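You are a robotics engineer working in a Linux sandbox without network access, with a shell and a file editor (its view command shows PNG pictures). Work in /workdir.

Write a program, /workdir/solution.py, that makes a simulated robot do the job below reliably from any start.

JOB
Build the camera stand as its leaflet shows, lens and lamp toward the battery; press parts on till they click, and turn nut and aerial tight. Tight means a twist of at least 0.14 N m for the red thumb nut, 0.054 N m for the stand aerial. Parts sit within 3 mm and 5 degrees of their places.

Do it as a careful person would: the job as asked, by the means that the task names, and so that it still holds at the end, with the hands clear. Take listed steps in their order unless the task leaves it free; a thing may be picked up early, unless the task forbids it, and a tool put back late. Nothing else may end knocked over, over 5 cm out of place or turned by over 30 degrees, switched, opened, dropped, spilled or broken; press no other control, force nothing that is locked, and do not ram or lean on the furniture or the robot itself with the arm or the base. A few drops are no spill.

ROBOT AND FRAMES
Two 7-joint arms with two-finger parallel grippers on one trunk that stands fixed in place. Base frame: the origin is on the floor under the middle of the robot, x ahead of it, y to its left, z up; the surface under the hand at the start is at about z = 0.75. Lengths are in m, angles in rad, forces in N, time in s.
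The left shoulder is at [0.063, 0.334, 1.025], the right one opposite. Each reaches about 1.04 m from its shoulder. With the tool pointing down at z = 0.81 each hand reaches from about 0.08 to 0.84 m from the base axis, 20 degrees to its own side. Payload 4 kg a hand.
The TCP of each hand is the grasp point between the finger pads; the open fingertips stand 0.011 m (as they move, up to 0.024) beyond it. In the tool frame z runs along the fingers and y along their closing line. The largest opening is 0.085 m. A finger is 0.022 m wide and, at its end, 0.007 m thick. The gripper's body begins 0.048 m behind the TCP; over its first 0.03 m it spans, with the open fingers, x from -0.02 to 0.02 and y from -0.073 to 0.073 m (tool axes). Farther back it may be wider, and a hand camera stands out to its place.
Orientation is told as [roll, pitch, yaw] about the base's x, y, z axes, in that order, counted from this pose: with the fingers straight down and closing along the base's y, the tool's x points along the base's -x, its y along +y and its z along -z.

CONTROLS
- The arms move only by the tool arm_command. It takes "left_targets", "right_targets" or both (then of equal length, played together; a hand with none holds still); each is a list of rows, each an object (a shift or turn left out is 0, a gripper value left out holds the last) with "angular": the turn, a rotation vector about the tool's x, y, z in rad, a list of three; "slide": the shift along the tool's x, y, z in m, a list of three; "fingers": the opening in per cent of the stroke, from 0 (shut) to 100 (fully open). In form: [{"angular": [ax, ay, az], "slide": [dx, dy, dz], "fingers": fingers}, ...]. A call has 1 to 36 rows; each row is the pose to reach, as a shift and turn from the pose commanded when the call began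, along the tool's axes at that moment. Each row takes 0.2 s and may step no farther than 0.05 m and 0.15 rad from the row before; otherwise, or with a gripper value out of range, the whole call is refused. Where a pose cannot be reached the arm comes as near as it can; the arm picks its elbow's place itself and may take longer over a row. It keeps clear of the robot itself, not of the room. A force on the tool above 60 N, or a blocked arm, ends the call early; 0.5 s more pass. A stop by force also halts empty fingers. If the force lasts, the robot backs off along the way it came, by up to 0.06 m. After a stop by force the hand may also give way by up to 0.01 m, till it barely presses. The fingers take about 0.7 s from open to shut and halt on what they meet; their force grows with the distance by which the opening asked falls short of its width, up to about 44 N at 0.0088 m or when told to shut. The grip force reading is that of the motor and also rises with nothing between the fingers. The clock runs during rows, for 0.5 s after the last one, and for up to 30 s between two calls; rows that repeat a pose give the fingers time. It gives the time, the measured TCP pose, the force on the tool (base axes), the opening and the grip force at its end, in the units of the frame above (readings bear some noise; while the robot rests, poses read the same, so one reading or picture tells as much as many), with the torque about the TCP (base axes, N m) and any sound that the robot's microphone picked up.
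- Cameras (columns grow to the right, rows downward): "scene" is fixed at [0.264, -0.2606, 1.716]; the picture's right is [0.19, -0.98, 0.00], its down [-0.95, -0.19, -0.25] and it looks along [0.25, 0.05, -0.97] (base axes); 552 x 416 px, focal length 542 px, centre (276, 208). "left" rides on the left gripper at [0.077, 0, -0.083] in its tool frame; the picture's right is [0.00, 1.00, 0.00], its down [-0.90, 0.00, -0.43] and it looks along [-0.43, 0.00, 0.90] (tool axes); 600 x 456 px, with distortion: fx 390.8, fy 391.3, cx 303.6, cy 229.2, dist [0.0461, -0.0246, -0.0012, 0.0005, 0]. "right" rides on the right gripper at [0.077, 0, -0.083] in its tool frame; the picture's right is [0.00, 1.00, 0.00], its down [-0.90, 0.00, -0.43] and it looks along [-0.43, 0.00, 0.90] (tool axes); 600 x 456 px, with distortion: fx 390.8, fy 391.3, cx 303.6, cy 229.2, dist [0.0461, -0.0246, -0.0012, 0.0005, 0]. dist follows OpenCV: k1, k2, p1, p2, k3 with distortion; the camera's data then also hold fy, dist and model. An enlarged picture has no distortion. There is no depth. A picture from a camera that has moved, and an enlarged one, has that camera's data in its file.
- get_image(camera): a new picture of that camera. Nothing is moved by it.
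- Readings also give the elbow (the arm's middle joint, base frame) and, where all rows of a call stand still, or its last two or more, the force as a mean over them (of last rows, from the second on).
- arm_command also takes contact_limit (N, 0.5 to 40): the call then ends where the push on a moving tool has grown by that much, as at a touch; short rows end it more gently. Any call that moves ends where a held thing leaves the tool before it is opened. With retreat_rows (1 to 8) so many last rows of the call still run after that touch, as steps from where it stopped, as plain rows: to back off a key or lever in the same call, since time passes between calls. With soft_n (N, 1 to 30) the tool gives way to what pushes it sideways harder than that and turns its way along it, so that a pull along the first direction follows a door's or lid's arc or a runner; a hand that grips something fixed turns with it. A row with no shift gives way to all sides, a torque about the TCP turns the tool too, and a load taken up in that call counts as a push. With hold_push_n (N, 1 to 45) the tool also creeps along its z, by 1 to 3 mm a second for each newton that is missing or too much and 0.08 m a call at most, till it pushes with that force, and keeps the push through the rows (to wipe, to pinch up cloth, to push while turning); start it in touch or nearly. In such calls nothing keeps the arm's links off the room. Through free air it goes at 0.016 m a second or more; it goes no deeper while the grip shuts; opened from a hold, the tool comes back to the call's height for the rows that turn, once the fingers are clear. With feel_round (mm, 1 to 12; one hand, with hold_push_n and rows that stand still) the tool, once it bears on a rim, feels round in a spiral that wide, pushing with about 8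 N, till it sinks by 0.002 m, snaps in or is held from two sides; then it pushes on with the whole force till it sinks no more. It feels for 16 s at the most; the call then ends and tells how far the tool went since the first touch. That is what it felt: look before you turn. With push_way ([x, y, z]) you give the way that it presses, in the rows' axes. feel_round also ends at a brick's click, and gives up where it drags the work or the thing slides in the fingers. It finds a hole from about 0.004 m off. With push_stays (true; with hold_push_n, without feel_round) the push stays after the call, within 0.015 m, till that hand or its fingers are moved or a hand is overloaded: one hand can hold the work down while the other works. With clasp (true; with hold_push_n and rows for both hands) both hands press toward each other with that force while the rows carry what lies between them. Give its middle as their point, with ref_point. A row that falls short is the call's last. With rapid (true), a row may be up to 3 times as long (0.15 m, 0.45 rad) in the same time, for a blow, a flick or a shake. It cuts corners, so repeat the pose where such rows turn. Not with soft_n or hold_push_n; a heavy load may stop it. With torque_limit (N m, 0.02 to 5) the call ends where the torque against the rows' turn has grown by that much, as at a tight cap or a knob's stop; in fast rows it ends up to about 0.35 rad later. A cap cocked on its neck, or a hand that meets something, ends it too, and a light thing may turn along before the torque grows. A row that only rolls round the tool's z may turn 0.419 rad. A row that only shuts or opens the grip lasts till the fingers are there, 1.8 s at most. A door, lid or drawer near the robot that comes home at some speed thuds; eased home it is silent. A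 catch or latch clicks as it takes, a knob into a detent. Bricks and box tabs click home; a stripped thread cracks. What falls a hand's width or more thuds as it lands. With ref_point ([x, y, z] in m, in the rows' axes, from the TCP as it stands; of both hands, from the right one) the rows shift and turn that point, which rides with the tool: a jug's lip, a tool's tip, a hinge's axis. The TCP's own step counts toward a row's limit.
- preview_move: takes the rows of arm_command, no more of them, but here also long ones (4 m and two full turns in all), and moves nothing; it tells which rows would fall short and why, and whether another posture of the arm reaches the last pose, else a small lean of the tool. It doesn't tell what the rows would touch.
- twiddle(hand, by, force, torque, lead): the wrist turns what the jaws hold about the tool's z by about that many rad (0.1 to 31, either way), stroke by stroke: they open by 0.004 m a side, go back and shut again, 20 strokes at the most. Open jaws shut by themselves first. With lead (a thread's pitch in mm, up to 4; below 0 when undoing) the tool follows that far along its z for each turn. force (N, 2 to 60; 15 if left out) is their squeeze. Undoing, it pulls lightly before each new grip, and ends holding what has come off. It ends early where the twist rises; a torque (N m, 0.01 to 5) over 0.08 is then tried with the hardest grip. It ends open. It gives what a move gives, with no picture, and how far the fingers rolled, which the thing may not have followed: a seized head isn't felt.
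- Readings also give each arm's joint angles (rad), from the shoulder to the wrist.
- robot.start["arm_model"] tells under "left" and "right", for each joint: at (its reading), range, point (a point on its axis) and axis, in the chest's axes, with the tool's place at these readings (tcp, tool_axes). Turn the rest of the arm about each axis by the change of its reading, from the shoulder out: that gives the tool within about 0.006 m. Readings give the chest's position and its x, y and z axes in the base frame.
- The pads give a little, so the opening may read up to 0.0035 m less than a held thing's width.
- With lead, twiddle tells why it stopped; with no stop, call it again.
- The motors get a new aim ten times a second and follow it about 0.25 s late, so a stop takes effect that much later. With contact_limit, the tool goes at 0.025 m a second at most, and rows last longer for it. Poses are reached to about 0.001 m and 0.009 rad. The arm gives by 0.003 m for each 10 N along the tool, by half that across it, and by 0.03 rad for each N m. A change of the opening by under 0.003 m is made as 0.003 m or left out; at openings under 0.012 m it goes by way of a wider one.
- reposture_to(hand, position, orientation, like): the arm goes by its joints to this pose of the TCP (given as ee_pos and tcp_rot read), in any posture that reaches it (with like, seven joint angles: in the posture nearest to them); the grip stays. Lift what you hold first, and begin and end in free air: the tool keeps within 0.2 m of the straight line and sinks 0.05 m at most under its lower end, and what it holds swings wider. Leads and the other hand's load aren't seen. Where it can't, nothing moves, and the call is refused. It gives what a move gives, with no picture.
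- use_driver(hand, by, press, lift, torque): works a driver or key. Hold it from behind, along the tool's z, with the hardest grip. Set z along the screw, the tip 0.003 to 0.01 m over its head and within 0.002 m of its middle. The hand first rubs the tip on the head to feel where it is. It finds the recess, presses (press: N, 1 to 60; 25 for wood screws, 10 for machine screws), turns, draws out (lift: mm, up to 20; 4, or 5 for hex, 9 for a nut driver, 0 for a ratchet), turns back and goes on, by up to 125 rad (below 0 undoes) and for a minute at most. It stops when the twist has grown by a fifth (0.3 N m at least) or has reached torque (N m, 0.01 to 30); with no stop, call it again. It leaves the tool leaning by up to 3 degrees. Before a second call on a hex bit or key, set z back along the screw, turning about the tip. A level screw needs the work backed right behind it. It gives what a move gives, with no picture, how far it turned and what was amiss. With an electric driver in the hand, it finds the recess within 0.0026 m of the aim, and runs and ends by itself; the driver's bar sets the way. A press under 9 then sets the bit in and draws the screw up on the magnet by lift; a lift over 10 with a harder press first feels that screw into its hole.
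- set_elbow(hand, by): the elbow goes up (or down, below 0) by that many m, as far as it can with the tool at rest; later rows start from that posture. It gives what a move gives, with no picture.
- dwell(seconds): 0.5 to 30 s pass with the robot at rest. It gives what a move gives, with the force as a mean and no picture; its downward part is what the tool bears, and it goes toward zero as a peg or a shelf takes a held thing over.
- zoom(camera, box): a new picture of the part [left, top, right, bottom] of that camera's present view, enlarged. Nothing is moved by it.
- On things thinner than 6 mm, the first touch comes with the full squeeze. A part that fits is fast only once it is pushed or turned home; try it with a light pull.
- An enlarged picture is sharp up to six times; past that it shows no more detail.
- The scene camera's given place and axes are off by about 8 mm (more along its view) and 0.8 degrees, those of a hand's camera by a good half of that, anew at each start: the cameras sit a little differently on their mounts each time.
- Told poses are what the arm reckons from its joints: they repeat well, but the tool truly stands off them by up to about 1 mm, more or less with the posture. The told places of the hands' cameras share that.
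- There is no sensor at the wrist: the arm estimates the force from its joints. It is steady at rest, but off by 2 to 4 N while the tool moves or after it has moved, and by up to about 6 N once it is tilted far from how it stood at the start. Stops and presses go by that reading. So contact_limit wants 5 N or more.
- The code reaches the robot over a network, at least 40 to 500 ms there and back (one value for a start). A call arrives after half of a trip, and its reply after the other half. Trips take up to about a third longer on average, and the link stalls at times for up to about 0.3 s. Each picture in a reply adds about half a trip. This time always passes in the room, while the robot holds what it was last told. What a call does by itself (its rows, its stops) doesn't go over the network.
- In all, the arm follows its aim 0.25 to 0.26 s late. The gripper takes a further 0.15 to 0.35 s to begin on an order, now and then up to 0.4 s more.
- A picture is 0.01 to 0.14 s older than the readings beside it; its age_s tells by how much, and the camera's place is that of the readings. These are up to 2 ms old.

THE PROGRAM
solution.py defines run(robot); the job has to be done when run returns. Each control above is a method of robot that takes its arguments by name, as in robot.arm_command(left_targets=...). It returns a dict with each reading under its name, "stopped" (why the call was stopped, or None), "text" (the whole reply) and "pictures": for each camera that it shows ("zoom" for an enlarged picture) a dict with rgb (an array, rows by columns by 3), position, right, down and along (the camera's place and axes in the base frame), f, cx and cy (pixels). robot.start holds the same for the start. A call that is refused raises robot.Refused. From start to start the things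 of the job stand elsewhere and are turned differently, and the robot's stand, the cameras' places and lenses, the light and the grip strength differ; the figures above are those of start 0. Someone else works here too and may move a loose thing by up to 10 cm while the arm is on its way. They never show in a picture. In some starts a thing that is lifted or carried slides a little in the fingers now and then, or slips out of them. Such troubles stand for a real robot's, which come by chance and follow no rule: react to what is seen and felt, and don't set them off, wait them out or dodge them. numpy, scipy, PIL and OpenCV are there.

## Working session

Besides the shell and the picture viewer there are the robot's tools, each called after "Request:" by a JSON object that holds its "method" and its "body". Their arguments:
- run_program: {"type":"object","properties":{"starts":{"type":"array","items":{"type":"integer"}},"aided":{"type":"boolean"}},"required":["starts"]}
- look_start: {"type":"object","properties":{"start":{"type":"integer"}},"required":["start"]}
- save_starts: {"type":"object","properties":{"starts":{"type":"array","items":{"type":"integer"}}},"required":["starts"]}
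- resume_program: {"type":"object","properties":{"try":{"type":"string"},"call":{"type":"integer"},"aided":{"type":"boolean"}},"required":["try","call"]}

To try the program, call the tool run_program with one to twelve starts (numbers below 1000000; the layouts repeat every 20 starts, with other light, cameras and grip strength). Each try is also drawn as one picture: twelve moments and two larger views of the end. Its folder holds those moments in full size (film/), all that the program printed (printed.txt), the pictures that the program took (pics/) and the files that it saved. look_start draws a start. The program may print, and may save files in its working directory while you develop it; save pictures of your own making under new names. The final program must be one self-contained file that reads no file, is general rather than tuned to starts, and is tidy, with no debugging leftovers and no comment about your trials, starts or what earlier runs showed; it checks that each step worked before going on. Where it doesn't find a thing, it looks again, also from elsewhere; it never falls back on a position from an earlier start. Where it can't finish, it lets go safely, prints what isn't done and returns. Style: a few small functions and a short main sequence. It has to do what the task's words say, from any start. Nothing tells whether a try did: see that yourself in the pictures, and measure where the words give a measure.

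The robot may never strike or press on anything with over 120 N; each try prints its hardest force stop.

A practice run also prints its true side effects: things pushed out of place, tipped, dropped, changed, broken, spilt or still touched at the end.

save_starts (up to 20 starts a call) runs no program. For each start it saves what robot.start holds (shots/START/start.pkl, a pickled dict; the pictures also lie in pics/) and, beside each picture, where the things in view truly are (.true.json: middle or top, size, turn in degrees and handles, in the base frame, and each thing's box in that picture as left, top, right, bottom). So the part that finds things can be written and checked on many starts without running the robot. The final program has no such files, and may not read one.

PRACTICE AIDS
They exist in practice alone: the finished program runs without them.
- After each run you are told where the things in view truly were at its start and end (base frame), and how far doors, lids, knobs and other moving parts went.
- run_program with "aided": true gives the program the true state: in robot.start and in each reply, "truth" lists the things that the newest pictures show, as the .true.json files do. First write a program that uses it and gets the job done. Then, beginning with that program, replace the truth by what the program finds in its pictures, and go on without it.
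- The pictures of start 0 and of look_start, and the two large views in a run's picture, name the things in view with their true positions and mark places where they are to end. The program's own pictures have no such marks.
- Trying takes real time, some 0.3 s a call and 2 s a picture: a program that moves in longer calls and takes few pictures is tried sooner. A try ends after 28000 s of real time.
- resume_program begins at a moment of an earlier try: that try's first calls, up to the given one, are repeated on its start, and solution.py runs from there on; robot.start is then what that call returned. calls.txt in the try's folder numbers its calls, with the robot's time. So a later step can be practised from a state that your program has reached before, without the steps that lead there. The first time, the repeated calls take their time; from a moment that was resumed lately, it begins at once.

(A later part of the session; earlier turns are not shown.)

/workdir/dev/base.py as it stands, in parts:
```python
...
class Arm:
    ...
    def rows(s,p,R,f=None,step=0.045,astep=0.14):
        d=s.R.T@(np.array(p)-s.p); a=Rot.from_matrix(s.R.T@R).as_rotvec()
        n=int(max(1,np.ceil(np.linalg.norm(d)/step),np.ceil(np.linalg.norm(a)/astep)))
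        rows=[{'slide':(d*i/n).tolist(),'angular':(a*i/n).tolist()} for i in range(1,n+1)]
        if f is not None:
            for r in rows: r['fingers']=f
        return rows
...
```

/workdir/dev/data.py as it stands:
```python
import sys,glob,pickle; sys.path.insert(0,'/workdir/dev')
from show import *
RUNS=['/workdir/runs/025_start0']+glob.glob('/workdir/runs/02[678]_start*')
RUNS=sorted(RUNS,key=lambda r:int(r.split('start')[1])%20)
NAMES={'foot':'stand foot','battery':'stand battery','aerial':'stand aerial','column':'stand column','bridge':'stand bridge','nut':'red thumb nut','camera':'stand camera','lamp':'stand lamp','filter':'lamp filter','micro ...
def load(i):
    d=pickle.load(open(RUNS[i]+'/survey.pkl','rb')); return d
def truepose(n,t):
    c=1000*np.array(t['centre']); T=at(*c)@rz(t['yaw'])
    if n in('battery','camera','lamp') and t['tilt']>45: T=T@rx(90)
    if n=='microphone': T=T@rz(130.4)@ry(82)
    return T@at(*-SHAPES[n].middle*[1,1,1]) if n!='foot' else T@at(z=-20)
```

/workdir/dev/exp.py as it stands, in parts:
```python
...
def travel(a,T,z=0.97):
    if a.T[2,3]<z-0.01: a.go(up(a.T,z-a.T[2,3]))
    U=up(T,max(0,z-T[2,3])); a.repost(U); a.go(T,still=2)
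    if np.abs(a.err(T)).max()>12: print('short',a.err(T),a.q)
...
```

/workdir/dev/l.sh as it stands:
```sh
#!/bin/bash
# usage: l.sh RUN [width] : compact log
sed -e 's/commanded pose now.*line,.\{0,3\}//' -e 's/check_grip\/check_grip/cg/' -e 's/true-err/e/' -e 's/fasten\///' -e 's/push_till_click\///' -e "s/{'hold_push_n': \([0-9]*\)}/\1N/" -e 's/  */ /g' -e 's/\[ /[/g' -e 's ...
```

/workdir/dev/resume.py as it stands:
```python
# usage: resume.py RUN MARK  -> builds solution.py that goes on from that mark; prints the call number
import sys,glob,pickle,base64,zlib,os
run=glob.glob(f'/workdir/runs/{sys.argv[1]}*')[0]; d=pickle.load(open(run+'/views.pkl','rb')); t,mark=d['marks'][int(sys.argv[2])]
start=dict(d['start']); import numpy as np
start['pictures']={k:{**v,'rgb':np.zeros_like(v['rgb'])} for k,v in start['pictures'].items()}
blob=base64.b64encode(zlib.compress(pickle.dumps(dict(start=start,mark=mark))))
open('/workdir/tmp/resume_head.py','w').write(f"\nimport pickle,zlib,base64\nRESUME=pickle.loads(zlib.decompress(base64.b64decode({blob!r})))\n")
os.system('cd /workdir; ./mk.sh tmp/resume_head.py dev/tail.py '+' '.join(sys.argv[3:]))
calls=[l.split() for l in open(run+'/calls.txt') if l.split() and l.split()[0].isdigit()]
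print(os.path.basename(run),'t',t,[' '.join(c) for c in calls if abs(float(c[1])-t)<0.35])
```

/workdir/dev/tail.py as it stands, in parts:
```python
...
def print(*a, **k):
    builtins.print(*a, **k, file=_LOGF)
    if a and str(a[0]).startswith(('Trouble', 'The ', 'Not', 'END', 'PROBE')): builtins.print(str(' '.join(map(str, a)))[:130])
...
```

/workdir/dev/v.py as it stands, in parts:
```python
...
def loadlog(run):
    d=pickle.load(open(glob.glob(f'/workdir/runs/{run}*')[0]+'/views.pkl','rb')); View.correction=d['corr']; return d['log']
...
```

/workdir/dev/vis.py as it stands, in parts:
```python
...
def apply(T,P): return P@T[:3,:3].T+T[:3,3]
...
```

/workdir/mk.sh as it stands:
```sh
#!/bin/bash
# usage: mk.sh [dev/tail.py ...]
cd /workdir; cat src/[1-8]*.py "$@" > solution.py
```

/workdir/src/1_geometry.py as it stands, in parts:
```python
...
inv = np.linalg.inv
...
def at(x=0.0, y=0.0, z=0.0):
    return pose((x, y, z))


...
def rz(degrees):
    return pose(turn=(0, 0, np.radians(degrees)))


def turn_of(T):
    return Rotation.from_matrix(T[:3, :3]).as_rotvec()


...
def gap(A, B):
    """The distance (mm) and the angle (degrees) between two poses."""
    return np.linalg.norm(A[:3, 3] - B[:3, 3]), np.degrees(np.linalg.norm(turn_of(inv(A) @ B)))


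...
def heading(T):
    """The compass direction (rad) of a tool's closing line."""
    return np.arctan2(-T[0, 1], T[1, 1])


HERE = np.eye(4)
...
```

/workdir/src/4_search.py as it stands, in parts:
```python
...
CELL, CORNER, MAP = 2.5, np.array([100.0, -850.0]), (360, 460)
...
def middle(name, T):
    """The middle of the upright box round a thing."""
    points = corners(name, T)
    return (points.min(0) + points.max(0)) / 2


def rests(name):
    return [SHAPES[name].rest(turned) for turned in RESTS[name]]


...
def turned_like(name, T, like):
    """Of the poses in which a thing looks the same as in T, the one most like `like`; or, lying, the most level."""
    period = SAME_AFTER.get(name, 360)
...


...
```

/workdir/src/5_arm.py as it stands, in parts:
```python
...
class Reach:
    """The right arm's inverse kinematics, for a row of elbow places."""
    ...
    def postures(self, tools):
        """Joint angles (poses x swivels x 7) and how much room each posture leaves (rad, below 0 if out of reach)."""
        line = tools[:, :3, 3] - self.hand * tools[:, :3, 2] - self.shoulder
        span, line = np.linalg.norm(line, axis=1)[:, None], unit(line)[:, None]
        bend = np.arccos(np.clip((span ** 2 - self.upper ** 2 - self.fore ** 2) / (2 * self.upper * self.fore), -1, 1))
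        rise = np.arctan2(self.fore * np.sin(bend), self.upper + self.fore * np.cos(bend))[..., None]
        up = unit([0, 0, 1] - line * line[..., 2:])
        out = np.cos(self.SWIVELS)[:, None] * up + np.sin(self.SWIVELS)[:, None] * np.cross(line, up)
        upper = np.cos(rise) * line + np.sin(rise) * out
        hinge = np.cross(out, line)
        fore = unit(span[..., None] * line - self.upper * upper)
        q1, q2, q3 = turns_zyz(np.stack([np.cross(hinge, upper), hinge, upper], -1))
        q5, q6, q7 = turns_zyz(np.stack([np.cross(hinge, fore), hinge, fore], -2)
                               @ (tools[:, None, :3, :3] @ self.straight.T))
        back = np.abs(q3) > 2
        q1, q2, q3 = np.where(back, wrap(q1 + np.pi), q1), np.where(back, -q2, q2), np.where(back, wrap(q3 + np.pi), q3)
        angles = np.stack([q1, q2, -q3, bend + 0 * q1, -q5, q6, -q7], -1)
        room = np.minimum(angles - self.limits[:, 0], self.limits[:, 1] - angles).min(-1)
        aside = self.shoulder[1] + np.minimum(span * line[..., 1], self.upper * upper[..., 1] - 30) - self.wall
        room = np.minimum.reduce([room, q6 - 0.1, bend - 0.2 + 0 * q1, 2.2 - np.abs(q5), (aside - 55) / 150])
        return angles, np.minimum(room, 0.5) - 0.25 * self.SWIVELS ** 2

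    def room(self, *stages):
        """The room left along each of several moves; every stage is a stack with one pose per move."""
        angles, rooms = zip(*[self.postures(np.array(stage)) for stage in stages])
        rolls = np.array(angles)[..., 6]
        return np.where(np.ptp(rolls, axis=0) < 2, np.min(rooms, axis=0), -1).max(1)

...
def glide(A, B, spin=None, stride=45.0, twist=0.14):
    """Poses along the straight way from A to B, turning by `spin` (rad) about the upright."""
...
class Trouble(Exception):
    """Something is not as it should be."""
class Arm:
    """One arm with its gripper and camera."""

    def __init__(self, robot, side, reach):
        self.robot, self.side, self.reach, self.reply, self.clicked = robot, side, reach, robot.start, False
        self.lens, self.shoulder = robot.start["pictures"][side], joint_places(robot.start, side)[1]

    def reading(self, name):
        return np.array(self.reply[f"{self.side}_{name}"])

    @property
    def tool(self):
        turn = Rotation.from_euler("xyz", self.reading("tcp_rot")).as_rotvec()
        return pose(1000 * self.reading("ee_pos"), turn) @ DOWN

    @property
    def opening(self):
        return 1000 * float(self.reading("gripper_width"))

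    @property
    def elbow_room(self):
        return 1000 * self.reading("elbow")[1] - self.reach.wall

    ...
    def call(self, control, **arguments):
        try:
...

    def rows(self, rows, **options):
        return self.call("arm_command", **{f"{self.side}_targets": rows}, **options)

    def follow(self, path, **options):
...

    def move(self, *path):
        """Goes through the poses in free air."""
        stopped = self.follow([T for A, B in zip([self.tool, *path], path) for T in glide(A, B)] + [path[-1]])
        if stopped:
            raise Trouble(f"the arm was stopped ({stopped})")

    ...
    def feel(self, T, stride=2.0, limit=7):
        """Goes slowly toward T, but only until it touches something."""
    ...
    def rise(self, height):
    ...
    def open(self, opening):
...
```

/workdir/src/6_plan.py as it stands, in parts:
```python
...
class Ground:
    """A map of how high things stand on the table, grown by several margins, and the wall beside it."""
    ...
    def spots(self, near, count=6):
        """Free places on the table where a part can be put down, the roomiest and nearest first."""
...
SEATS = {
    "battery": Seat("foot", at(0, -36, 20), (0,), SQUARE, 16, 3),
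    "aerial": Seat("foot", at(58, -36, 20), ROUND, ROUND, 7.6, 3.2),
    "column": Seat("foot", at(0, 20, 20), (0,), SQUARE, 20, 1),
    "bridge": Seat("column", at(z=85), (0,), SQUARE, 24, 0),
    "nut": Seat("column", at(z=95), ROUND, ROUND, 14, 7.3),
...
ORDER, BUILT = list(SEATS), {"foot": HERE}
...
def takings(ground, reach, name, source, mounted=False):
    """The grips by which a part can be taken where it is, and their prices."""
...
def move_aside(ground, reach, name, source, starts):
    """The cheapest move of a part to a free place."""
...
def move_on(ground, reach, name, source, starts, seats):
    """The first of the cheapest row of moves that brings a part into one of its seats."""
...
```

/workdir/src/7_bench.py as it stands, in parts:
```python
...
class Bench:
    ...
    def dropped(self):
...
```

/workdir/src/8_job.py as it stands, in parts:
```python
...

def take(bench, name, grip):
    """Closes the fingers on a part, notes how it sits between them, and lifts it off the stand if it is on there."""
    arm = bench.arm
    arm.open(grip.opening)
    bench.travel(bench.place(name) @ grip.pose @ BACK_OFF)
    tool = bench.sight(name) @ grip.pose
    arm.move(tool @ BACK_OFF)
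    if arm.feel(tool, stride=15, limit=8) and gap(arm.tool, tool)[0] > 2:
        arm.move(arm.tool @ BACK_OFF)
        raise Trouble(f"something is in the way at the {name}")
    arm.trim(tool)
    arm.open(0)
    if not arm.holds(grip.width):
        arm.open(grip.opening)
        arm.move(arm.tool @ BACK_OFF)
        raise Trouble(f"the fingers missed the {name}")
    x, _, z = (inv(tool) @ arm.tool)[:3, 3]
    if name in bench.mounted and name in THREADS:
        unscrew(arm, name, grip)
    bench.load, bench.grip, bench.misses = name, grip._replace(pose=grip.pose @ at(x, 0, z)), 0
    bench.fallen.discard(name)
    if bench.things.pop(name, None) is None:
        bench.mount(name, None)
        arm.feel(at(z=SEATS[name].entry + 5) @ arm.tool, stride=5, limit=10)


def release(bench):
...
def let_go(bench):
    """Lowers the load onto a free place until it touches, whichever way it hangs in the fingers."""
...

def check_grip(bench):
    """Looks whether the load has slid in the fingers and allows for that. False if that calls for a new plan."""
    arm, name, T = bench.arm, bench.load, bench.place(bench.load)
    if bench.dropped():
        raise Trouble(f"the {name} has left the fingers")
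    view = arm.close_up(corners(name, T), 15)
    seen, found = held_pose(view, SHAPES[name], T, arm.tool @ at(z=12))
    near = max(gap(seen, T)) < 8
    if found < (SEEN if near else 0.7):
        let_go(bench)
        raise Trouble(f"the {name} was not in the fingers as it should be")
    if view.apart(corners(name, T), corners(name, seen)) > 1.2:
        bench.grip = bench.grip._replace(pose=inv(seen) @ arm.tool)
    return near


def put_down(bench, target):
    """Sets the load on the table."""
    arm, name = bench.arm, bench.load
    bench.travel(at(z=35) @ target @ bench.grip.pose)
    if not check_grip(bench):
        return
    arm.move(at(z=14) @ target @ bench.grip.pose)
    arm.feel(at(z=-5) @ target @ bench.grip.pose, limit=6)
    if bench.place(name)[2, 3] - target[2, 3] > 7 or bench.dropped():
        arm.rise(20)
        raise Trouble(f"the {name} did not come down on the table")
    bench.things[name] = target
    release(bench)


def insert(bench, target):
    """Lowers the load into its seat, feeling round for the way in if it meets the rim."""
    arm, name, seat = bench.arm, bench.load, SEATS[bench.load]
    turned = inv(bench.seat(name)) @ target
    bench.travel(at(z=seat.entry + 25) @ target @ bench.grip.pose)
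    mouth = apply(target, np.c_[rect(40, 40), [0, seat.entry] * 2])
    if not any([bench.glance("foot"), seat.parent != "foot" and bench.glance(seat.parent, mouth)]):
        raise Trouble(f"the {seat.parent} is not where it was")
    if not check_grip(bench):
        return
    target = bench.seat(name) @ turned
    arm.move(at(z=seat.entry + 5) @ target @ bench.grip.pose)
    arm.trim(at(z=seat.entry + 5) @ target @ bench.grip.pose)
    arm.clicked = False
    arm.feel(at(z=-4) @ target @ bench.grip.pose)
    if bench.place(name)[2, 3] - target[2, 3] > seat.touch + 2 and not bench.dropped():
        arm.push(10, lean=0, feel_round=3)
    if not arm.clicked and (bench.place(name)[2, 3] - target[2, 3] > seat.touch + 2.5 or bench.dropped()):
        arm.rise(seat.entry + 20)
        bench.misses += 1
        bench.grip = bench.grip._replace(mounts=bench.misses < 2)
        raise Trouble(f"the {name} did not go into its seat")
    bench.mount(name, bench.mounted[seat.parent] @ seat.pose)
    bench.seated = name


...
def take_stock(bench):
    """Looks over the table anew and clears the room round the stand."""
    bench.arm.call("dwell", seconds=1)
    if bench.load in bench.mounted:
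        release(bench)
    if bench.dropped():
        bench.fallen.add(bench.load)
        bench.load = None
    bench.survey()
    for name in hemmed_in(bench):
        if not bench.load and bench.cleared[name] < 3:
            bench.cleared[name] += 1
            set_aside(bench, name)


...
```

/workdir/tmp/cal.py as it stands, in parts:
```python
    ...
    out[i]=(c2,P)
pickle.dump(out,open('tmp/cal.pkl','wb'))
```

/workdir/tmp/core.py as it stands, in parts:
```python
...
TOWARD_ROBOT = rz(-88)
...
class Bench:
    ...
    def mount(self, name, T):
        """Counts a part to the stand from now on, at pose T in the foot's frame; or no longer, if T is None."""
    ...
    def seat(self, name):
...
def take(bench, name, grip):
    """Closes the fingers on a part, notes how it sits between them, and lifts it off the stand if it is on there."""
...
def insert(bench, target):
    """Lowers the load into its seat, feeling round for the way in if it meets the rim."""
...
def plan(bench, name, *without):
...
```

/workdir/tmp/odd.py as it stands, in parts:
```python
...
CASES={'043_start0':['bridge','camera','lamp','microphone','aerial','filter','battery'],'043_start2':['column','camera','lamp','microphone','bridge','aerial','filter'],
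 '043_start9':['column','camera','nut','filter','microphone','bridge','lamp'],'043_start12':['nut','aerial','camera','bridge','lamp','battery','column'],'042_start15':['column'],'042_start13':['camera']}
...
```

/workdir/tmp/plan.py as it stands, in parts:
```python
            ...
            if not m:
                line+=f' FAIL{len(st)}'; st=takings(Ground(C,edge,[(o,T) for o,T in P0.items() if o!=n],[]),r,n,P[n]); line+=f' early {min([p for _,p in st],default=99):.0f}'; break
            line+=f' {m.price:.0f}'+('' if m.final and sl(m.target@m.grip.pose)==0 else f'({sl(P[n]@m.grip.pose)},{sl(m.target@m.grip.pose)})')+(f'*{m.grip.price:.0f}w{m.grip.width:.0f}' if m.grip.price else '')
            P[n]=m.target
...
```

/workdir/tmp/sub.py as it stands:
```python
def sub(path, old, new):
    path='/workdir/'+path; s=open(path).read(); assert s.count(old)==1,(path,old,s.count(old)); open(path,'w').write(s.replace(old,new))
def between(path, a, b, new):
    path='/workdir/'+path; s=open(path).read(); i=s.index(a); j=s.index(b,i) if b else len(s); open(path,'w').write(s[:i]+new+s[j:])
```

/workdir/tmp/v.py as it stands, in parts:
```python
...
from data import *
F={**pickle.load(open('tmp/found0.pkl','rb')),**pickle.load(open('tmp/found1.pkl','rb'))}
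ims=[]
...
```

```bash
cd /workdir; dev/l.sh 044_start15 150 | sed -n '1,32p'; grep -c set_elbow runs/044_start15/calls.txt; dev/l.sh 044_start15 170 | grep -B9 -A3 "did not go"; tail -10 runs/044_start15/log.txt | cut -c1-100
```

```text
-- mark 0 t214.4 real 0
 inspect#0 battery 1 [0.99, 0.98, 0.98, 0.78] [1.1 0.1] up [0. 1. 0.]
== battery t218 move price 13.2 grip 40/58 *0 slant 35 35 [437.6 -412.3 758.] -> [400. -364. 758.]
 see#1 take/sight battery [0.3 0. 0.2] [-0. -0. 0.] 0.9 e [0.1 -0.4 -0.] 
 !elbow 98 [400.8 -352.3 812.4] [-0.9 0.9 -1.2 2.1 1. 0.9 0.7]
 t251 put_down/travel/move z 21.7 F [-0.1 1.1 -2.6] w 40.0 
 !elbow 68 [398.8 -352.3 811.1] [-1.1 0.9 -1. 2.1 0.5 0.7 1.4]
 t254 travel/move z 28.8 F [-1.4 -0.7 -0.7] w 40.0 row 4: the arm was blocked (upper arm on something outsid 
 !travel put_down [400. -352.9 811.2] [1.3 9.9] q [-11. 9. -10.4 20.7 5.1 6.9 14.] model [-8.1 7.2 -4. 20.5 -4.2 7.5 23.8]
Trouble: the arm was stopped (stopped in row 4 (right hand): the arm was blocked (upper arm on something outside); the commanded pose is now the measu
-- mark 1 t254.5 real 59
 !elbow 68 [398.7 -352.4 811.1] [-1.1 0.9 -1. 2.1 0.5 0.7 1.4]
 t256 take_stock z 28.8 F [-1.2 -0.7 -0.9] w 40.0 
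 t258 look_from/travel/move z 28.9 F [-1.3 0.1 -2.8] w 40.0 
 see#2 take_stock/survey/check_seat/seated aerial [3.5 2. 4.9] [-0.2 -0. 0.1] 0.23 e [-49.5 -275. 21.2] 
 see#3 take_stock/survey/check_seat/seated column [-1.4 1. 2.7] [1.5 0. 6.4] 0.27 e [39.8 196.5 22.2] 
 survey t316 # [4] wall -692.5 missing [] moved {} off {'microphone': 4, 'aerial': 3}
-- mark 2 t316.1 real 192
== battery t316 move price 13.5 grip 40/58 *0 slant 0 35 [491.4 -272.4 1071.7] -> [328. -179.2 758.]
 see#14 put_down/cg battery [0. -0.6 2.] [7.6 -0. -0.] 1.0 e [-0.1 -0.2 1.1] apart 3.2
 SLID [1.3 -0. 1.7] [-0. -7.6 0.] found 1.0 1.0 True
 t352 put_down/feel z 2.3 F [-0.2 0.3 -0.9] w 40.0 row 8: touch 
-- mark 3 t355.5 real 257
 inspect#15 battery 1 [0.96, 0.96, 0.78, 0.63] [0.7 0.1] up [-0. 1. -0.]
== battery t362 move price 7.1 grip 40/58 *0 slant -35 55 [327.3 -179. 758.] -> [400. -440. 750.]
 see#16 take/sight battery [-0.3 -0. 0.3] [-0. 0.3 0.] 1.0 e [0.3 -0.2 -0.] 
 see#17 put_down/cg battery [-0.1 0.3 -0.2] [0. -0.1 0.] 0.99 e [-0.1 -0.2 1.] apart 0.4
 t393 put_down/feel z 0.9 F [-0.1 -0.4 -2.1] w 40.0 row 9: touch 
-- mark 4 t396.3 real 315
== battery t396 MOUNT price 0.7 grip 40/58 *0 slant 0 0 [400. -440. 750.] -> [508.2 -288.5 770.]
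 see#18 take/sight battery [0.2 -0.4 -0.] [0. -0. 0.2] 0.95 e [0.2 -0.4 -0.] 
 see#19 insert foot [-0.4 -0.4 0.] [-0. 0. -0.1] 0.97 e [-0.3 0.2 -0.] 
2
 t705 put_down/feel z -0.2 F [-0.6 -0.7 -1.5] w 29.9 row 11: touch 
-- mark 11 t708.6 real 848
== bridge t708 MOUNT price 0.3 grip 30/48 *0 slant 0 0 [640. -460. 750.] -> [562.6 -293. 855.]
 see#34 take/sight bridge [-0.3 0.6 0.] [0. 0. 0.3] 0.89 e [0.6 -0.7 0.4] 
 see#35 insert foot [-0. -0.1 0.] [0. 0. -0.] 0.85 e [0.6 -0. -0.] 
 see#36 insert column [0. 0. -0.] [0. 0. -0.] 0.0 e [0.5 0. -0.5] 
 see#37 insert/cg bridge [-0.2 0.1 -3.2] [0. -0.1 -0.1] 0.97 e [-0.4 -0.8 -0.] apart 2.7
 SLID [-0.2 -0.1 3.2] [0. 0.1 0.1] found 0.97 0.97 True
 t733 insert/feel [-0.1 0.1 6.2] F [-2. -0.5 0.1] w 5.7 row 14: touch 
Trouble: the bridge did not go into its seat.
-- mark 12 t735.2 real 899
 t737 take_stock [0.2 0.1 48.2] F [-1.8 -1.2 -18.2] w 6.0 
 t743 survey/look_from/open [337.8 -477.2 1081.1] F [-1.5 -0.9 -1.5] w 85.3 thud
   foot [0. 0. 0.] -0.0   battery [0. 0. 0.] -0.0   aerial [ 0.2 -0.2  0. ] -0.0   column [ 0.3 -0.2
TRUE battery [0.  0.2 2. ] 0.0 1
TRUE aerial [-0.2 -0.3  0.6] -59.0 0
TRUE column [-0.1  0.6  0.5] 0.0 0
TRUE bridge [-0.1  0.6  0.7] 0.0 0
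TRUE nut [-0.1  0.6  0. ] 8.0 0
TRUE camera [0.8 0.5 0. ] 2.0 0
TRUE lamp [0.4 0.5 0.1] 0.0 0
TRUE filter [0.2 0.8 0.5] 0.0 0
TRUE microphone [ 0.2  1.1 -0.3] -95.0 0
```

```bash
cd /workdir; grep -h "take/feel" runs/0[34]*/log.txt | cut -c1-150 | head; grep -h -o "row [0-9]*: [^;]*left[^;]*" runs/04*/log.txt | sed 's/row [0-9]*//' | sort | uniq -c; cat > tmp/e3.py <<'EOF'

def step(bench):
    arm = bench.arm; bench.done = 0
    def note(tag): print('SW', tag, 'room %d' % arm.elbow_room, arm.reading('joint angles') * 10, arm.tool[:3, 3], np.array(gap(arm.tool, cur[0])))
    def follow(self, path, **o):
        for i, T in enumerate(path):
            cur[0] = T
            if self.elbow_room < 135:
                self.rows([{}] * 1); note('still')
                self.call('set_elbow', hand='right', by=0.15); note('set'); print(self.reply['text'][:300])
                if not cur[1]:
                    for _ in range(3):
                        if self.elbow_room > 120: self.rows([{}] * 2); note('still')
                    cur[1] = 1
            steps = inv(self.tool) @ np.array(glide(self.tool, T))
            r = self.rows([{"slide": (s[:3, 3] / 1000).tolist(), "angular": turn_of(s).tolist()} for s in steps]); note('row %d/%d' % (i, len(steps)))
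            if r: return r
    cur = [HERE, 0]
    try:
        move = plan(bench, 'battery'); take(bench, 'battery', move.grip); old = Arm.follow; Arm.follow = follow
        T = at(z=35) @ move.target @ bench.grip.pose; print(T)
        bench.travel(T); Arm.follow = old
    finally: bench.done = 99
def straighten(bench): pass
def withdraw(bench): pass
EOF
python3 dev/resume.py 042_start15 4 tmp/e3.py
```

```text
   t213 experiment/take/feel  [ 643.  -266.8  791.6] F [-1.7  1.1  1.2] w 48.2  row 5: touch commanded pose now lies on the row's line, a 
     12 : the held thing left the tool
042_start15 t 214.4 ['82 214.4 s arm_command']
```

Request:
{"method": "resume_program", "body": {"try": "042_start15", "call": 82, "aided": true}}

```text
start 15: the program ran to its end; ended at 300 s after 58 calls; force stops 0; side effects: cam battery is still touched; picture: runs/045_start15/film.png
truly, at the start (base frame, m): stand foot middle [0.544, -0.291, 0.77], turned -94.0 degrees; stand bridge middle [0.635, -0.29, 0.759], turned -90.0 degrees; lamp filter middle [0.615, -0.075, 0.781], turned 0.0 degrees; stand battery middle [0.62, -0.476, 0.758], turned 179.0 degrees; stand aerial middle [0.555, -0.075, 0.791], turned -90.0 degrees; stand column middle [0.524, -0.488, 0.805], turned -79.0 degrees; red thumb nut middle [0.436, -0.252, 0.757], turned 172.0 degrees; stand camera middle [0.688, -0.081, 0.768], turned 161.0 degrees; stand lamp middle [0.695, -0.342, 0.766], turned 152.0 degrees; plug-in microphone middle [0.431, -0.15, 0.758], turned -87.0 degrees; thumb nut middle [0.46, 0.05, 0.757], turned -90.0 degrees; contact board middle [0.605, 0.05, 0.754], turned 0.0 degrees; battery cell middle [0.69, 0.119, 0.786], turned -90.0 degrees; battery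 cell middle [0.69, 0.152, 0.786], turned -90.0 degrees; pack base middle [0.565, 0.2, 0.8], turned -90.0 degrees; battery cell middle [0.69, 0.184, 0.786], turned -90.0 degrees
truly, at the end (base frame, m): stand foot middle [0.544, -0.291, 0.77], turned -94.0 degrees; stand bridge middle [0.635, -0.29, 0.759], turned -90.0 degrees; lamp filter middle [0.615, -0.075, 0.781], turned 0.0 degrees; stand battery middle [0.401, -0.341, 0.794], turned 180.0 degrees; stand aerial middle [0.555, -0.075, 0.791], turned -90.0 degrees; stand column middle [0.524, -0.488, 0.805], turned -79.0 degrees; red thumb nut middle [0.436, -0.252, 0.757], turned 172.0 degrees; stand camera middle [0.688, -0.081, 0.768], turned 161.0 degrees; stand lamp middle [0.695, -0.342, 0.766], turned 152.0 degrees; plug-in microphone middle [0.431, -0.15, 0.758], turned -87.0 degrees; thumb nut middle [0.46, 0.05, 0.757], turned -90.0 degrees; cell spacer middle [0.605, 0.35, 0.755], turned 0.0 degrees; pack cover middle [0.48, 0.2, 0.754], turned -90.0 degrees; camera stand leaflet middle [0.839, -0.29, 0.883], turned -90.0 degrees; pack base middle [0.565, 0.2, 0.8], turned -90.0 degrees
The camera stand is built.
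END t 299.9 elbow 101 calls 56 pics 2 real 128
```

```bash
cd /workdir; dev/l.sh 045_start15 260 | grep -v '!elbow' | sed -n '3,70p'
```

```text
[[0. 1. 0. 400.]
 [0.8 -0. 0.6 -353.1]
 [0.6 0. -0.8 811.3]
 [0. 0. 0. 1.]]
SW row 0/1 room 417 [2. 7.9 1.3 17.7 4.3 10.3 -25.6] [431. -421.7 803.9] [0.8 0.1]
SW row 1/1 room 394 [1.4 7.2 1.1 18.3 4. 9.4 -25.1] [431.6 -420.8 807.9] [0.5 0.2]
SW row 2/1 room 367 [0.4 6.5 0.7 18.9 3.5 8.4 -24.2] [431.1 -421.4 811.2] [0.6 0.3]
SW row 3/1 room 339 [-0.8 6. -0. 19.4 3.2 7.5 -23.6] [431.4 -421.6 812.8] [0.3 0.5]
SW row 4/1 room 312 [-2. 5.6 -0.7 19.9 2.5 6.6 -22.3] [431.9 -420.7 813.] [0.8 0.6]
SW row 5/1 room 278 [-3.7 5.4 -1.7 20.4 1.5 5.7 -20.8] [431.3 -421.3 812.8] [0.1 0.5]
SW row 6/2 room 276 [-3.8 5.5 -2. 20.4 1.9 5.8 -19.8] [430. -419.3 812.6] [0.6 0.1]
SW row 7/1 room 272 [-4. 5.5 -2.3 20.4 2.2 5.8 -18.9] [429.4 -417. 812.6] [0.7 0.2]
SW row 8/1 room 270 [-4.1 5.5 -2.6 20.5 2.5 5.8 -17.9] [427.8 -413.7 813.5] [0.8 0.2]
SW row 9/1 room 260 [-4.6 5.5 -3.2 20.6 3. 5.8 -17.] [427.1 -411.5 812.2] [0.6 0.4]
SW row 10/1 room 257 [-4.7 5.5 -3.5 20.6 3.3 5.8 -16.1] [425.6 -409. 812.5] [0.4 0.2]
SW row 11/1 room 255 [-4.8 5.6 -3.8 20.6 3.6 5.9 -15.2] [424.6 -406.7 813.5] [0.7 0.4]
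SW row 12/2 room 249 [-5.1 5.6 -4.1 20.7 3.9 5.8 -14.1] [423.6 -404.4 812.7] [0.2 0.2]
SW row 13/1 room 245 [-5.2 5.7 -4.5 20.7 4.2 5.9 -13.2] [423.3 -401.9 812.5] [0.9 0.1]
SW row 14/1 room 237 [-5.6 5.7 -5. 20.8 4.8 6. -12.5] [420.9 -398.8 813.] [0.7 0.3]
SW row 15/1 room 232 [-5.8 5.8 -5.3 20.8 5.1 6.1 -11.5] [419.9 -398. 812.6] [1.1 0.2]
SW row 16/1 room 228 [-5.9 5.9 -5.7 20.8 5.4 6.3 -10.6] [418.8 -394. 812.6] [0.6 0.7]
SW row 17/2 room 224 [-6.1 5.9 -6. 20.9 5.7 6.2 -9.6] [418.6 -391.9 813.2] [0.8 0.3]
SW row 18/1 room 221 [-6.2 6. -6.3 20.9 6. 6.3 -8.7] [416.5 -389.4 813.1] [0.5 0.3]
SW row 19/1 room 213 [-6.4 6.1 -6.7 21. 6.3 6.4 -7.6] [415.2 -387.3 812.] [1. 0.3]
SW row 20/1 room 205 [-6.7 6.3 -7.2 20.9 6.7 6.6 -6.7] [415.6 -384.8 812.8] [1. 0.3]
SW row 21/1 room 202 [-6.8 6.3 -7.5 21.1 7. 6.7 -5.8] [413.1 -382.1 813.3] [0.6 0.2]
SW row 22/1 room 199 [-6.8 6.4 -7.7 21.1 7.3 6.9 -4.8] [412.8 -380.3 812.9] [0.6 0.5]
SW row 23/1 room 191 [-7.1 6.5 -8.1 21.1 7.6 6.9 -3.7] [410.6 -377.3 812.5] [0.7 0.5]
SW row 24/2 room 185 [-7.2 6.7 -8.5 21.1 8. 7.2 -2.9] [410.4 -374.6 812.4] [0.7 0.2]
SW row 25/1 room 180 [-7.4 6.8 -8.8 21.2 8.2 7.3 -1.9] [408.3 -372.8 813.5] [1. 0.2]
SW row 26/1 room 176 [-7.4 6.9 -9.1 21.2 8.5 7.4 -1.] [407.9 -369.7 812.7] [0.5 0.4]
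SW row 27/2 room 166 [-7.7 7.2 -9.5 21.2 8.8 7.7 0.1] [407.5 -367.7 812.4] [0.9 0.2]
SW row 28/1 room 162 [-7.8 7.3 -9.8 21.3 9. 7.8 1.] [405.1 -366. 812.9] [0.9 0.1]
SW row 29/1 room 158 [-7.8 7.4 -10.1 21.3 9.3 8. 2.1] [405.1 -362.7 813.1] [0.7 0.2]
SW row 30/1 room 152 [-8. 7.6 -10.4 21.4 9.5 8.1 3.1] [402.7 -360.8 812.6] [0.8 0.3]
SW row 31/1 room 147 [-8. 7.8 -10.7 21.4 9.8 8.5 4.] [402.3 -357. 812.6] [1. 0.4]
SW row 32/2 room 138 [-8.2 8. -11.1 21.4 9.9 8.6 5.2] [401.6 -356. 813.] [0.7 0.3]
SW row 33/1 room 135 [-8.2 8.1 -11.3 21.5 10.2 8.8 6.2] [399.7 -353. 812.6] [0.4 0.3]
SW row 34/1 room 101 [-9.4 8.7 -11.8 21.4 9.7 8.5 7.4] [400.1 -352.5 812.8] [0.6 0.5]
SW still room 101 [-9.4 8.7 -11.8 21.4 9.7 8.5 7.4] [399.6 -353.3 812.5] [0.6 7.4]
 t285 travel/move z 22.0 F [-1.2 0. -0.7] w 40.0 
SW set room 277 [-4.1 5.1 -3.1 21.6 0.7 5.1 16.5] [399.7 -352.7 812.8] [0.5 7.4]
t: 285.7
left_ee_pos: [0.3799, 0.42, 1.1002]
left_tcp_rot: [0.0, 0.002, 0.002]
left_ft_force: [-1.2, -0.4, 0.0]
left_torque: [-0.03, -0.3, -0.14]
left_gripper_width: 0.0853
left_finger_force: 0.0
left_joint angles: [-1.414, 0.311, -1.484, 1.607, 0.311, 1.51, 3.054]
left_elbow: [0.068, 0.4531, 1.4271
SW still room 276 [-4.1 5.1 -3.1 21.6 0.7 5.1 16.5] [399.7 -352.8 812.7] [0.4 7.4]
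SW still room 276 [-4.1 5.1 -3.1 21.6 0.7 5.1 16.5] [399.7 -352.8 812.8] [0.4 7.4]
SW still room 276 [-4.1 5.1 -3.1 21.6 0.7 5.1 16.5] [399.7 -352.8 812.8] [0.4 7.4]
SW row 35/1 room 233 [-5.9 5.6 -4.1 21.3 -0.4 5.5 18.4] [400.5 -353.3 812.7] [0.6 0.1]
SW row 36/1 room 191 [-7.5 6.3 -5.1 21. -1.1 5.9 19.7] [399.9 -353.3 811.7] [0.5 0.4]
SW row 37/1 room 152 [-8.6 7.1 -5.7 20.6 -1.5 6.5 20.7] [400.1 -353.2 811.8] [0.5 0.2]
SW row 38/1 room 114 [-9.6 8. -6.2 20.1 -1.8 7.2 21.5] [399.9 -352.9 810.7] [0.6 0.4]
SW still room 115 [-9.5 8. -6.2 20.2 -1.8 7.2 21.5] [399.8 -353. 810.8] [0.5 0.4]
 t297 travel/move z 34.5 F [-0.9 0.1 -0.4] w 40.0 
SW set room 187 [-6.9 7. -2.2 20.3 -5.4 8.2 25.2] [399.7 -352.5 811.] [0.7 0.4]
t: 297.6
left_ee_pos: [0.3799, 0.42, 1.1002]
left_tcp_rot: [0.0, 0.002, 0.002]
left_ft_force: [-1.7, -1.1, 1.1]
left_torque: [0.05, -0.37, -0.16]
left_gripper_width: 0.0853
left_finger_force: 0.1
```

```bash
cd /workdir/tmp && cat > ed.py <<'EOF'
from sub import *
between('src/5_arm.py','    def follow(','    def move(','''    def elbow_rooms(self, path):
        """How near the wall the elbow is now, and how near it may come at each of the poses."""
        elbow, tools = 1000 * self.reading("elbow")[1], np.array([self.tool, *path])
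        places = self.reach.elbows(tools)
        places = places[:, np.abs(places[0] - elbow).argmin()]
        drift = np.array([gap(self.tool, T) for T in tools]) @ [0.2, 1.2]
        return elbow + places - places[0] - drift - self.reach.wall

    def follow(self, path, **options):
        """Runs through the poses, raising the elbow as it nears the wall. Gives the reason if it was stopped."""
        while path:
            if self.elbow_rooms(path[:3]).min() < 125:
                self.call("set_elbow", hand=self.side, by=0.15)
            room, *rooms = self.elbow_rooms(path[:18])
            if rooms[0] < min(85, room - 15):
                return "the elbow would come too near the wall"
            count = max(1, np.cumprod(np.array(rooms) > 120).sum())
            steps, path = inv(self.tool) @ np.array(glide(self.tool, path[0]) + path[1:count]), path[count:]
            stopped = self.rows([{"slide": (step[:3, 3] / 1000).tolist(), "angular": turn_of(step).tolist()}
                                 for step in steps], **options)
            if stopped:
                return stopped
        return None

''')
sub('src/5_arm.py','''    @property
    def elbow_room(self):
        return 1000 * self.reading("elbow")[1] - self.reach.wall

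''','')
sub('src/5_arm.py','self.upper * upper[..., 1] - 30)','self.upper * upper[..., 1] - 50)')
sub('src/5_arm.py','''    def room(self, *stages):''','''    def elbows(self, tools):
        """The y of the elbow (poses x swivels)."""
        angles = self.postures(tools)[0]
        return self.shoulder[1] + self.upper * np.sin(angles[..., 0]) * np.sin(angles[..., 1])

    def room(self, *stages):''')
sub('src/8_job.py','''    if bench.things.pop(name, None) is None:
        bench.mount(name, None)
        arm.feel(at(z=SEATS[name].entry + 5) @ arm.tool, stride=5, limit=10)
''','''    if bench.things.pop(name, None) is None:
        lift_off(bench)
''')
sub('src/8_job.py','''def take(bench''','''def lift_off(bench):
    """Draws the load out of its seat. A part that withstands this light pull has clicked home after all."""
    arm, name = bench.arm, bench.load
    if arm.feel(at(z=SEATS[name].entry + 5) @ arm.tool, stride=5, limit=10):
        arm.clicked = not bench.dropped()
        raise Trouble(f"the {name} did not come off the stand")
    bench.mount(name, None)


def take(bench''')
sub('src/8_job.py','''def check_grip(bench):''','''def back_out(bench, height):
    """Lifts the load again. Fingers that have lost it open first, for they may have shut on something else."""
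    if bench.dropped():
        bench.fallen.add(bench.load)
        release(bench)
    else:
        bench.arm.rise(height)


def check_grip(bench):''')
sub('src/8_job.py','        arm.rise(20)\n','        back_out(bench, 20)\n')
sub('src/8_job.py','        arm.rise(seat.entry + 20)\n','        back_out(bench, seat.entry + 20)\n')
sub('src/8_job.py','''    if bench.dropped():
        bench.fallen.add(bench.load)
        bench.load = None
''','''    elif bench.dropped() and bench.arm.opening > 2:
        let_go(bench)
    elif bench.dropped():
        bench.fallen.add(bench.load)
        bench.load = None
''')
EOF
python3 ed.py; cd ..; grep -h -A3 "held thing left" runs/04[0-2]*/log.txt | grep -o "^   t[0-9]* [a-z_/]* .* w [0-9.]* " | sed 's/\[.*\]//; s/ z [0-9.-]* F//' | paste - - | head -14
```

```text
   t842 travel/move   w 24.8 	   t844 take_stock   w 0.0 
   t2242 travel/move   w 8.0 	   t2244 take_stock   w 0.0 
   t110 travel/move   w 16.1 	   t112 take_stock   w 0.0 
   t868 travel/move   w 2.8 	   t869 take_stock   w 0.0 
   t959 travel/move   w 0.0 	   t961 take_stock   w 0.0 
   t784 travel/move   w 0.4 	   t786 take_stock   w 0.0 
   t160 travel/move   w 28.3 	   t162 take_stock   w 0.0 
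   t661 travel/move   w 28.1 	   t663 take_stock   w 0.0 
   t819 travel/move   w 18.7 	   t821 take_stock   w 0.0 
   t910 travel/move   w 28.9 	   t912 take_stock   w 0.0 
   t1219 travel/move   w 0.0 	   t1221 take_stock   w 0.0 
```

```bash
cd /workdir/tmp && cat > ed.py <<'EOF'
from sub import *
sub('src/5_arm.py','''        return self.call("arm_command", **{f"{self.side}_targets": rows}, **options)
''','''        """Gives the reason if the rows were stopped. Fingers that have lost a thing get the time to shut."""
        stopped = self.call("arm_command", **{f"{self.side}_targets": rows}, **options)
        if "left the tool" in str(stopped):
            self.call("dwell", seconds=1)
        return stopped
''')
sub('src/8_job.py','''    bench.arm.call("dwell", seconds=1)
''','')
EOF
python3 ed.py; cat > t3.py <<'EOF'
from odd import *
sl=lambda t: round(np.degrees(np.arctan2(t[2,0],-t[2,2])))
st=pickle.load(open('/workdir/runs/043_start0/views.pkl','rb'))['start']
for run in sys.argv[1:]:
    out=pickle.load(open(f'/workdir/tmp/odd2_{run}.pkl','rb')); r=Reach(st); r.wall=-690; C=np.zeros(MAP,np.float32)
    if run!='042_start13': C=[x for x in loadlog(run) if 'clutter' in x][0]['clutter']
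    for name,(T,others) in out.items():
        F=others['stand']; th=[(n,P) for n,P in others.items() if n not in CASES[run] and n!='stand']+[('foot',F)]
        if run=='042_start13': th+=[(n,F@BUILT[n]) for n in ORDER[:5]]
        g=Ground(C,-690,th,[]); t0=time.time(); s=takings(g,r,name,T); m=move_aside(g,r,name,T,s); t1=time.time(); m2=move_on(g,r,name,T,s,[F@BUILT[name]@rz(t) for t in SEATS[name].turns])
        print(run,name,apply(inv(F),middle(name,T)[None])[0].round(),'up',T[2,:3],len(s),m and 'price %.0f tilt %.2f slant %d w%.0f/%d'%(m.price,(T@m.grip.pose)[2,1],sl(T@m.grip.pose),m.grip.width,m.grip.opening),m2 and round(m2.price),'%.0fs'%(time.time()-t1),flush=True)
EOF
(python3 t3.py 043_start0 043_start2 042_start15 > o1.txt 2>&1 & python3 t3.py 043_start9 043_start12 042_start13 > o2.txt 2>&1; wait); cat o1.txt o2.txt | sed 's/  */ /g'
```

```text
043_start0 bridge [-57. 147. 9.] up [ 0. -0.02 1. ] 32 price 0 tilt 0.02 slant -35 w30/48 0 0s
043_start0 camera [ -1. 109. 18.] up [-0. -1. -0.] 50 price 0 tilt 0.00 slant 0 w42/60 13 4s
043_start0 lamp [-134. -16. 16.] up [-0.01 -1. -0. ] 52 price 1 tilt 0.01 slant 0 w50/68 7 4s
043_start0 microphone [-137. -103. 11.] up [-0.99 -0. 0.13] 54 price 0 tilt -0.00 slant 27 w21/39 16 3s
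043_start0 aerial [ -13. -102. 6.] up [-1. 0. -0.] 28 price 0 tilt 0.00 slant 0 w13/31 13 3s
043_start0 filter [100. -83. 2.] up [-0.01 1. -0. ] 30 price 6 tilt 0.00 slant 1 w54/72 None 1s
043_start0 battery [-56. 135. 18.] up [0. 1. 0.01] 50 price 0 tilt -0.00 slant 0 w40/58 7 4s
043_start2 column [ 54. 170. 11.] up [-1. -0.01 0.01] 28 price 0 tilt 0.01 slant 35 w24/42 12 2s
043_start2 camera [114. -89. 18.] up [-0. -1. -0.] 54 price 0 tilt 0.00 slant 35 w42/60 7 4s
043_start2 lamp [ 8. -93. 17.] up [-0. -1. -0.01] 22 price 5 tilt -0.00 slant 34 w50/68 17 3s
043_start2 microphone [ -66. -109. 11.] up [-0.99 -0. 0.14] 50 price 0 tilt -0.00 slant -8 w21/39 21 2s
043_start2 bridge [-53. 19. 29.] up [ 0. -0.01 1. ] 7 price 9 tilt 0.01 slant 55 w30/37 15 1s
043_start2 aerial [ 57. -47. 57.] up [ 0.01 -0. 1. ] 108 price 0 tilt -0.00 slant 0 w13/31 1 0s
043_start2 filter [-24. -19. 39.] up [ 0.05 0.97 -0.24] 50 price 1 tilt -0.05 slant 21 w42/60 None 2s
042_start15 column [95. 1. 24.] up [-0.96 -0.01 0.28] 32 price 2 tilt -0.01 slant 39 w24/42 8 2s
043_start9 column [-176. 178. 54.] up [ 0. -0. 1.] 58 price 0 tilt -0.00 slant 0 w24/42 0 0s
043_start9 camera [51. 35. 39.] up [ 0. 1. -0.] 24 price 7 tilt 0.00 slant 0 w48/66 19 3s
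043_start9 nut [-49. 20. 28.] up [-0.01 -0.01 1. ] 46 price 1 tilt 0.02 slant 0 w26/44 1 0s
043_start9 filter [130. -68. 2.] up [-0.01 1. -0. ] 50 price 0 tilt -0.01 slant -35 w42/60 22 2s
043_start9 microphone [ 7. 126. 30.] up [-0. -0. -1.] 56 price 0 tilt 0.00 slant 35 w21/39 None 3s
043_start9 bridge [ -3. -102. 10.] up [-0.01 0.02 -1. ] 18 price 1 tilt 0.02 slant 0 w30/48 None 1s
043_start9 lamp [ 21. -126. 36.] up [-0.01 1. -0.01] 55 price 0 tilt 0.01 slant -36 w50/68 6 4s
043_start12 nut [ 30. -117. 7.] up [0.01 0.04 1. ] 95 price 0 tilt 0.01 slant -33 w26/44 2 0s
043_start12 aerial [-4. 66. 38.] up [ 0. -0.01 1. ] 71 price 1 tilt -0.00 slant 0 w13/31 2 0s
043_start12 camera [-111. -170. 19.] up [ 0. 1. -0.02] 52 price 0 tilt -0.00 slant 34 w42/60 8 4s
043_start12 bridge [-98. -35. 9.] up [-0. 0.03 1. ] 4 price 11 tilt 0.03 slant 0 w30/48 17 1s
043_start12 lamp [-155. 52. 25.] up [ 1. -0. 0.01] 44 price 0 tilt -0.00 slant 0 w33/51 13 4s
043_start12 battery [-131. 22. 24.] up [ 0.01 0. -1. ] 72 price 0 tilt 0.00 slant 35 w16/34 13 4s
043_start12 column [-125. -3. 24.] up [-0.95 -0. -0.3 ] 28 price 0 tilt -0.00 slant 17 w24/42 12 2s
042_start13 camera [-24. 303. 25.] up [ 0. -0.88 0.48] 52 price 0 tilt -0.00 slant 7 w42/60 7 4s
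```

```bash
cd /workdir && cat > tmp/plan2.py <<'EOF'
import sys; sys.path.insert(0,'dev')
from data import *
import time
F={**pickle.load(open('tmp/found0.pkl','rb')),**pickle.load(open('tmp/found1.pkl','rb'))}
CAL=pickle.load(open('tmp/cal.pkl','rb')); st=pickle.load(open('/workdir/runs/043_start0/views.pkl','rb'))['start']
sl=lambda t: round(np.degrees(np.arctan2(t[2,0],-t[2,2])))
for i in eval(sys.argv[1]):
    K,C,edge=F[i]; P0={n:turned_like(n,T,TOWARD_ROBOT) for n,T in CAL[i][1].items()}; r=Reach(load(i)['start']); r.wall=edge; line=f'{i:2d} {P0["foot"][:2,3].round()} {np.degrees(heading(P0["foot"])):.0f} w{edge:.0f}'
    for arg in sys.argv[2:]:
        n,k=arg.split(':'); P=dict(P0); s=SEATS[n]; line+=f' |{arg[:3]}{k}'
        for o in ORDER[:ORDER.index(n)]: P[o]=P['foot']@BUILT[o]
        g=Ground(C,edge,[(o,T) for o,T in P.items() if o!=n],[]); T=g.spots(np.array([450,-300]))[0]@rz(37*i)@rests(n)[int(k)]; seat=P['foot']@BUILT[n]
        for k in range(5):
            st=takings(g,r,n,T); m=move_on(g,r,n,T,st,[seat@rz(t) for t in s.turns])
            if not m: line+=f' FAIL{len(st)}'; break
            line+=f' {m.price:.0f}({sl(T@m.grip.pose)},{sl(m.target@m.grip.pose)})'+(f'*{m.grip.price:.0f}w{m.grip.width:.0f}' if m.grip.price else ''); T=m.target
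            if m.final: break
    print(line,flush=True)
EOF
(python3 tmp/plan2.py "range(10)" filter:1 microphone:1 nut:1 aerial:1 > tmp/o1.txt 2>&1 & python3 tmp/plan2.py "range(10,20)" filter:1 microphone:1 nut:1 aerial:1 > tmp/o2.txt 2>&1; wait); cat tmp/o1.txt tmp/o2.txt
```

```text
 0 [ 494. -307.] -96 w-690 |fil1 FAIL54 |mic1 FAIL58 |nut1 23(35,35) 15(55,-35) 8(55,-35) 1(0,0) |aer1 15(0,0) 6(-35,55) 0(0,0)
 1 [ 585. -551.] 83 w-692 |fil1 21(0,0) 15(55,-35) |mic1 FAIL60 |nut1 19(-35,-35) 13(-35,55) 7(-35,55) 1(0,0) |aer1 8(-35,55) 0(0,0)
 2 [ 616. -393.] -177 w-790 |fil1 22(0,0) 16(55,-35) |mic1 FAIL60 |nut1 14(-35,55) 7(55,-35) 1(0,0) |aer1 7(-35,55) 0(0,0)
 3 [ 483. -228.] -88 w-640 |fil1 FAIL44 |mic1 FAIL48 |nut1 30(0,0) 19(-35,55) 13(0,0) 7(-35,55) 1(0,0) |aer1 12(0,0) 6(-35,55) 0(0,0)
 4 [ 541. -271.] -79 w-690 |fil1 FAIL46 |mic1 FAIL56 |nut1 19(-35,55) 9(55,-35) 1(0,0) |aer1 14(0,0) 7(-35,55) 0(0,0)
 5 [ 526. -266.] -85 w-692 |fil1 FAIL54 |mic1 FAIL58 |nut1 20(-35,-35) 13(-35,55) 7(-35,55) 1(0,0) |aer1 FAIL24
 6 [ 525. -289.] -90 w-690 |fil1 FAIL50 |mic1 FAIL56 |nut1 13(-35,55) 7(-35,55) 1(0,0) |aer1 12(0,0) 6(-35,55) 0(0,0)
 7 [ 536. -361.] 96 w-692 |fil1 24(0,0) 17(55,-35) |mic1 FAIL58 |nut1 13(55,-35) 7(55,-35) 1(0,0) |aer1 7(-35,55) 0(0,0)
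 8 [ 364. -348.] 114 w-738 |fil1 FAIL48 |mic1 FAIL64 |nut1 20(-35,55) 9(-35,55) 2(0,0) |aer1 7(-35,55) 1(0,0)
 9 [ 474. -291.] 167 w-740 |fil1 21(-35,55) |mic1 FAIL56 |nut1 20(0,0) 14(-35,55) 8(-35,55) 1(0,0) |aer1 12(0,0) 6(-35,55) 0(0,0)
10 [ 531. -294.] -86 w-690 |fil1 FAIL54 |mic1 FAIL58 |nut1 20(-35,-35) 14(-35,55) 8(-35,55) 1(0,0) |aer1 14(0,0) 7(-35,55) 1(0,0)
11 [ 638. -299.] 7 w-690 |fil1 22(0,0) 16(55,-35) |mic1 FAIL58 |nut1 16(-35,55) 7(55,-35) 1(0,0) |aer1 6(-35,55) 0(0,0)
12 [ 456. -264.] -119 w-692 |fil1 25(0,0) 19(55,-35) |mic1 FAIL52 |nut1 20(0,0) 15(55,-35) 8(-35,55) 1(0,0) |aer1 13(-35,55) 1(0,0)
13 [346. -44.] -110 w-690 |fil1 19(-35,55) |mic1 FAIL62 |nut1 13(-35,55) 7(-35,55) 1(0,0) |aer1 13(0,0) 7(-35,55) 1(0,0)
14 [ 521. -263.] -73 w-690 |fil1 FAIL48 |mic1 FAIL58 |nut1 20(-35,-35) 14(-35,55) 7(-35,55) 1(0,0) |aer1 13(-35,-35) 6(-35,55) 0(0,0)
15 [ 544. -291.] -95 w-692 |fil1 FAIL54 |mic1 FAIL58 |nut1 20(35,35) 13(-35,55) 7(-35,55) 1(0,0) |aer1 14(0,0) 7(-35,55) 1(0,0)
16 [ 390. -454.] 161 w-692 |fil1 FAIL54 |mic1 FAIL66 |nut1 13(-35,55) 7(-35,55) 1(0,0) |aer1 11(-35,55) 2(0,0)
17 [ 478. -266.] -91 w-690 |fil1 FAIL44 |mic1 FAIL58 |nut1 15(55,-35) 8(55,-35) 1(0,0) |aer1 13(0,0) 6(-35,55) 0(0,0)
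18 [ 431. -331.] -112 w-690 |fil1 24(0,0) 18(55,-35) |mic1 FAIL56 |nut1 19(0,0) 13(55,-35) 7(-35,55) 1(0,0) |aer1 10(-35,55) 1(0,0)
19 [ 430. -250.] 24 w-690 |fil1 22(0,0) 16(55,-35) |mic1 FAIL60 |nut1 25(0,0) 19(55,-35) 10(-35,55) 1(0,0) |aer1 13(0,0) 7(-35,55) 0(0,0)
```

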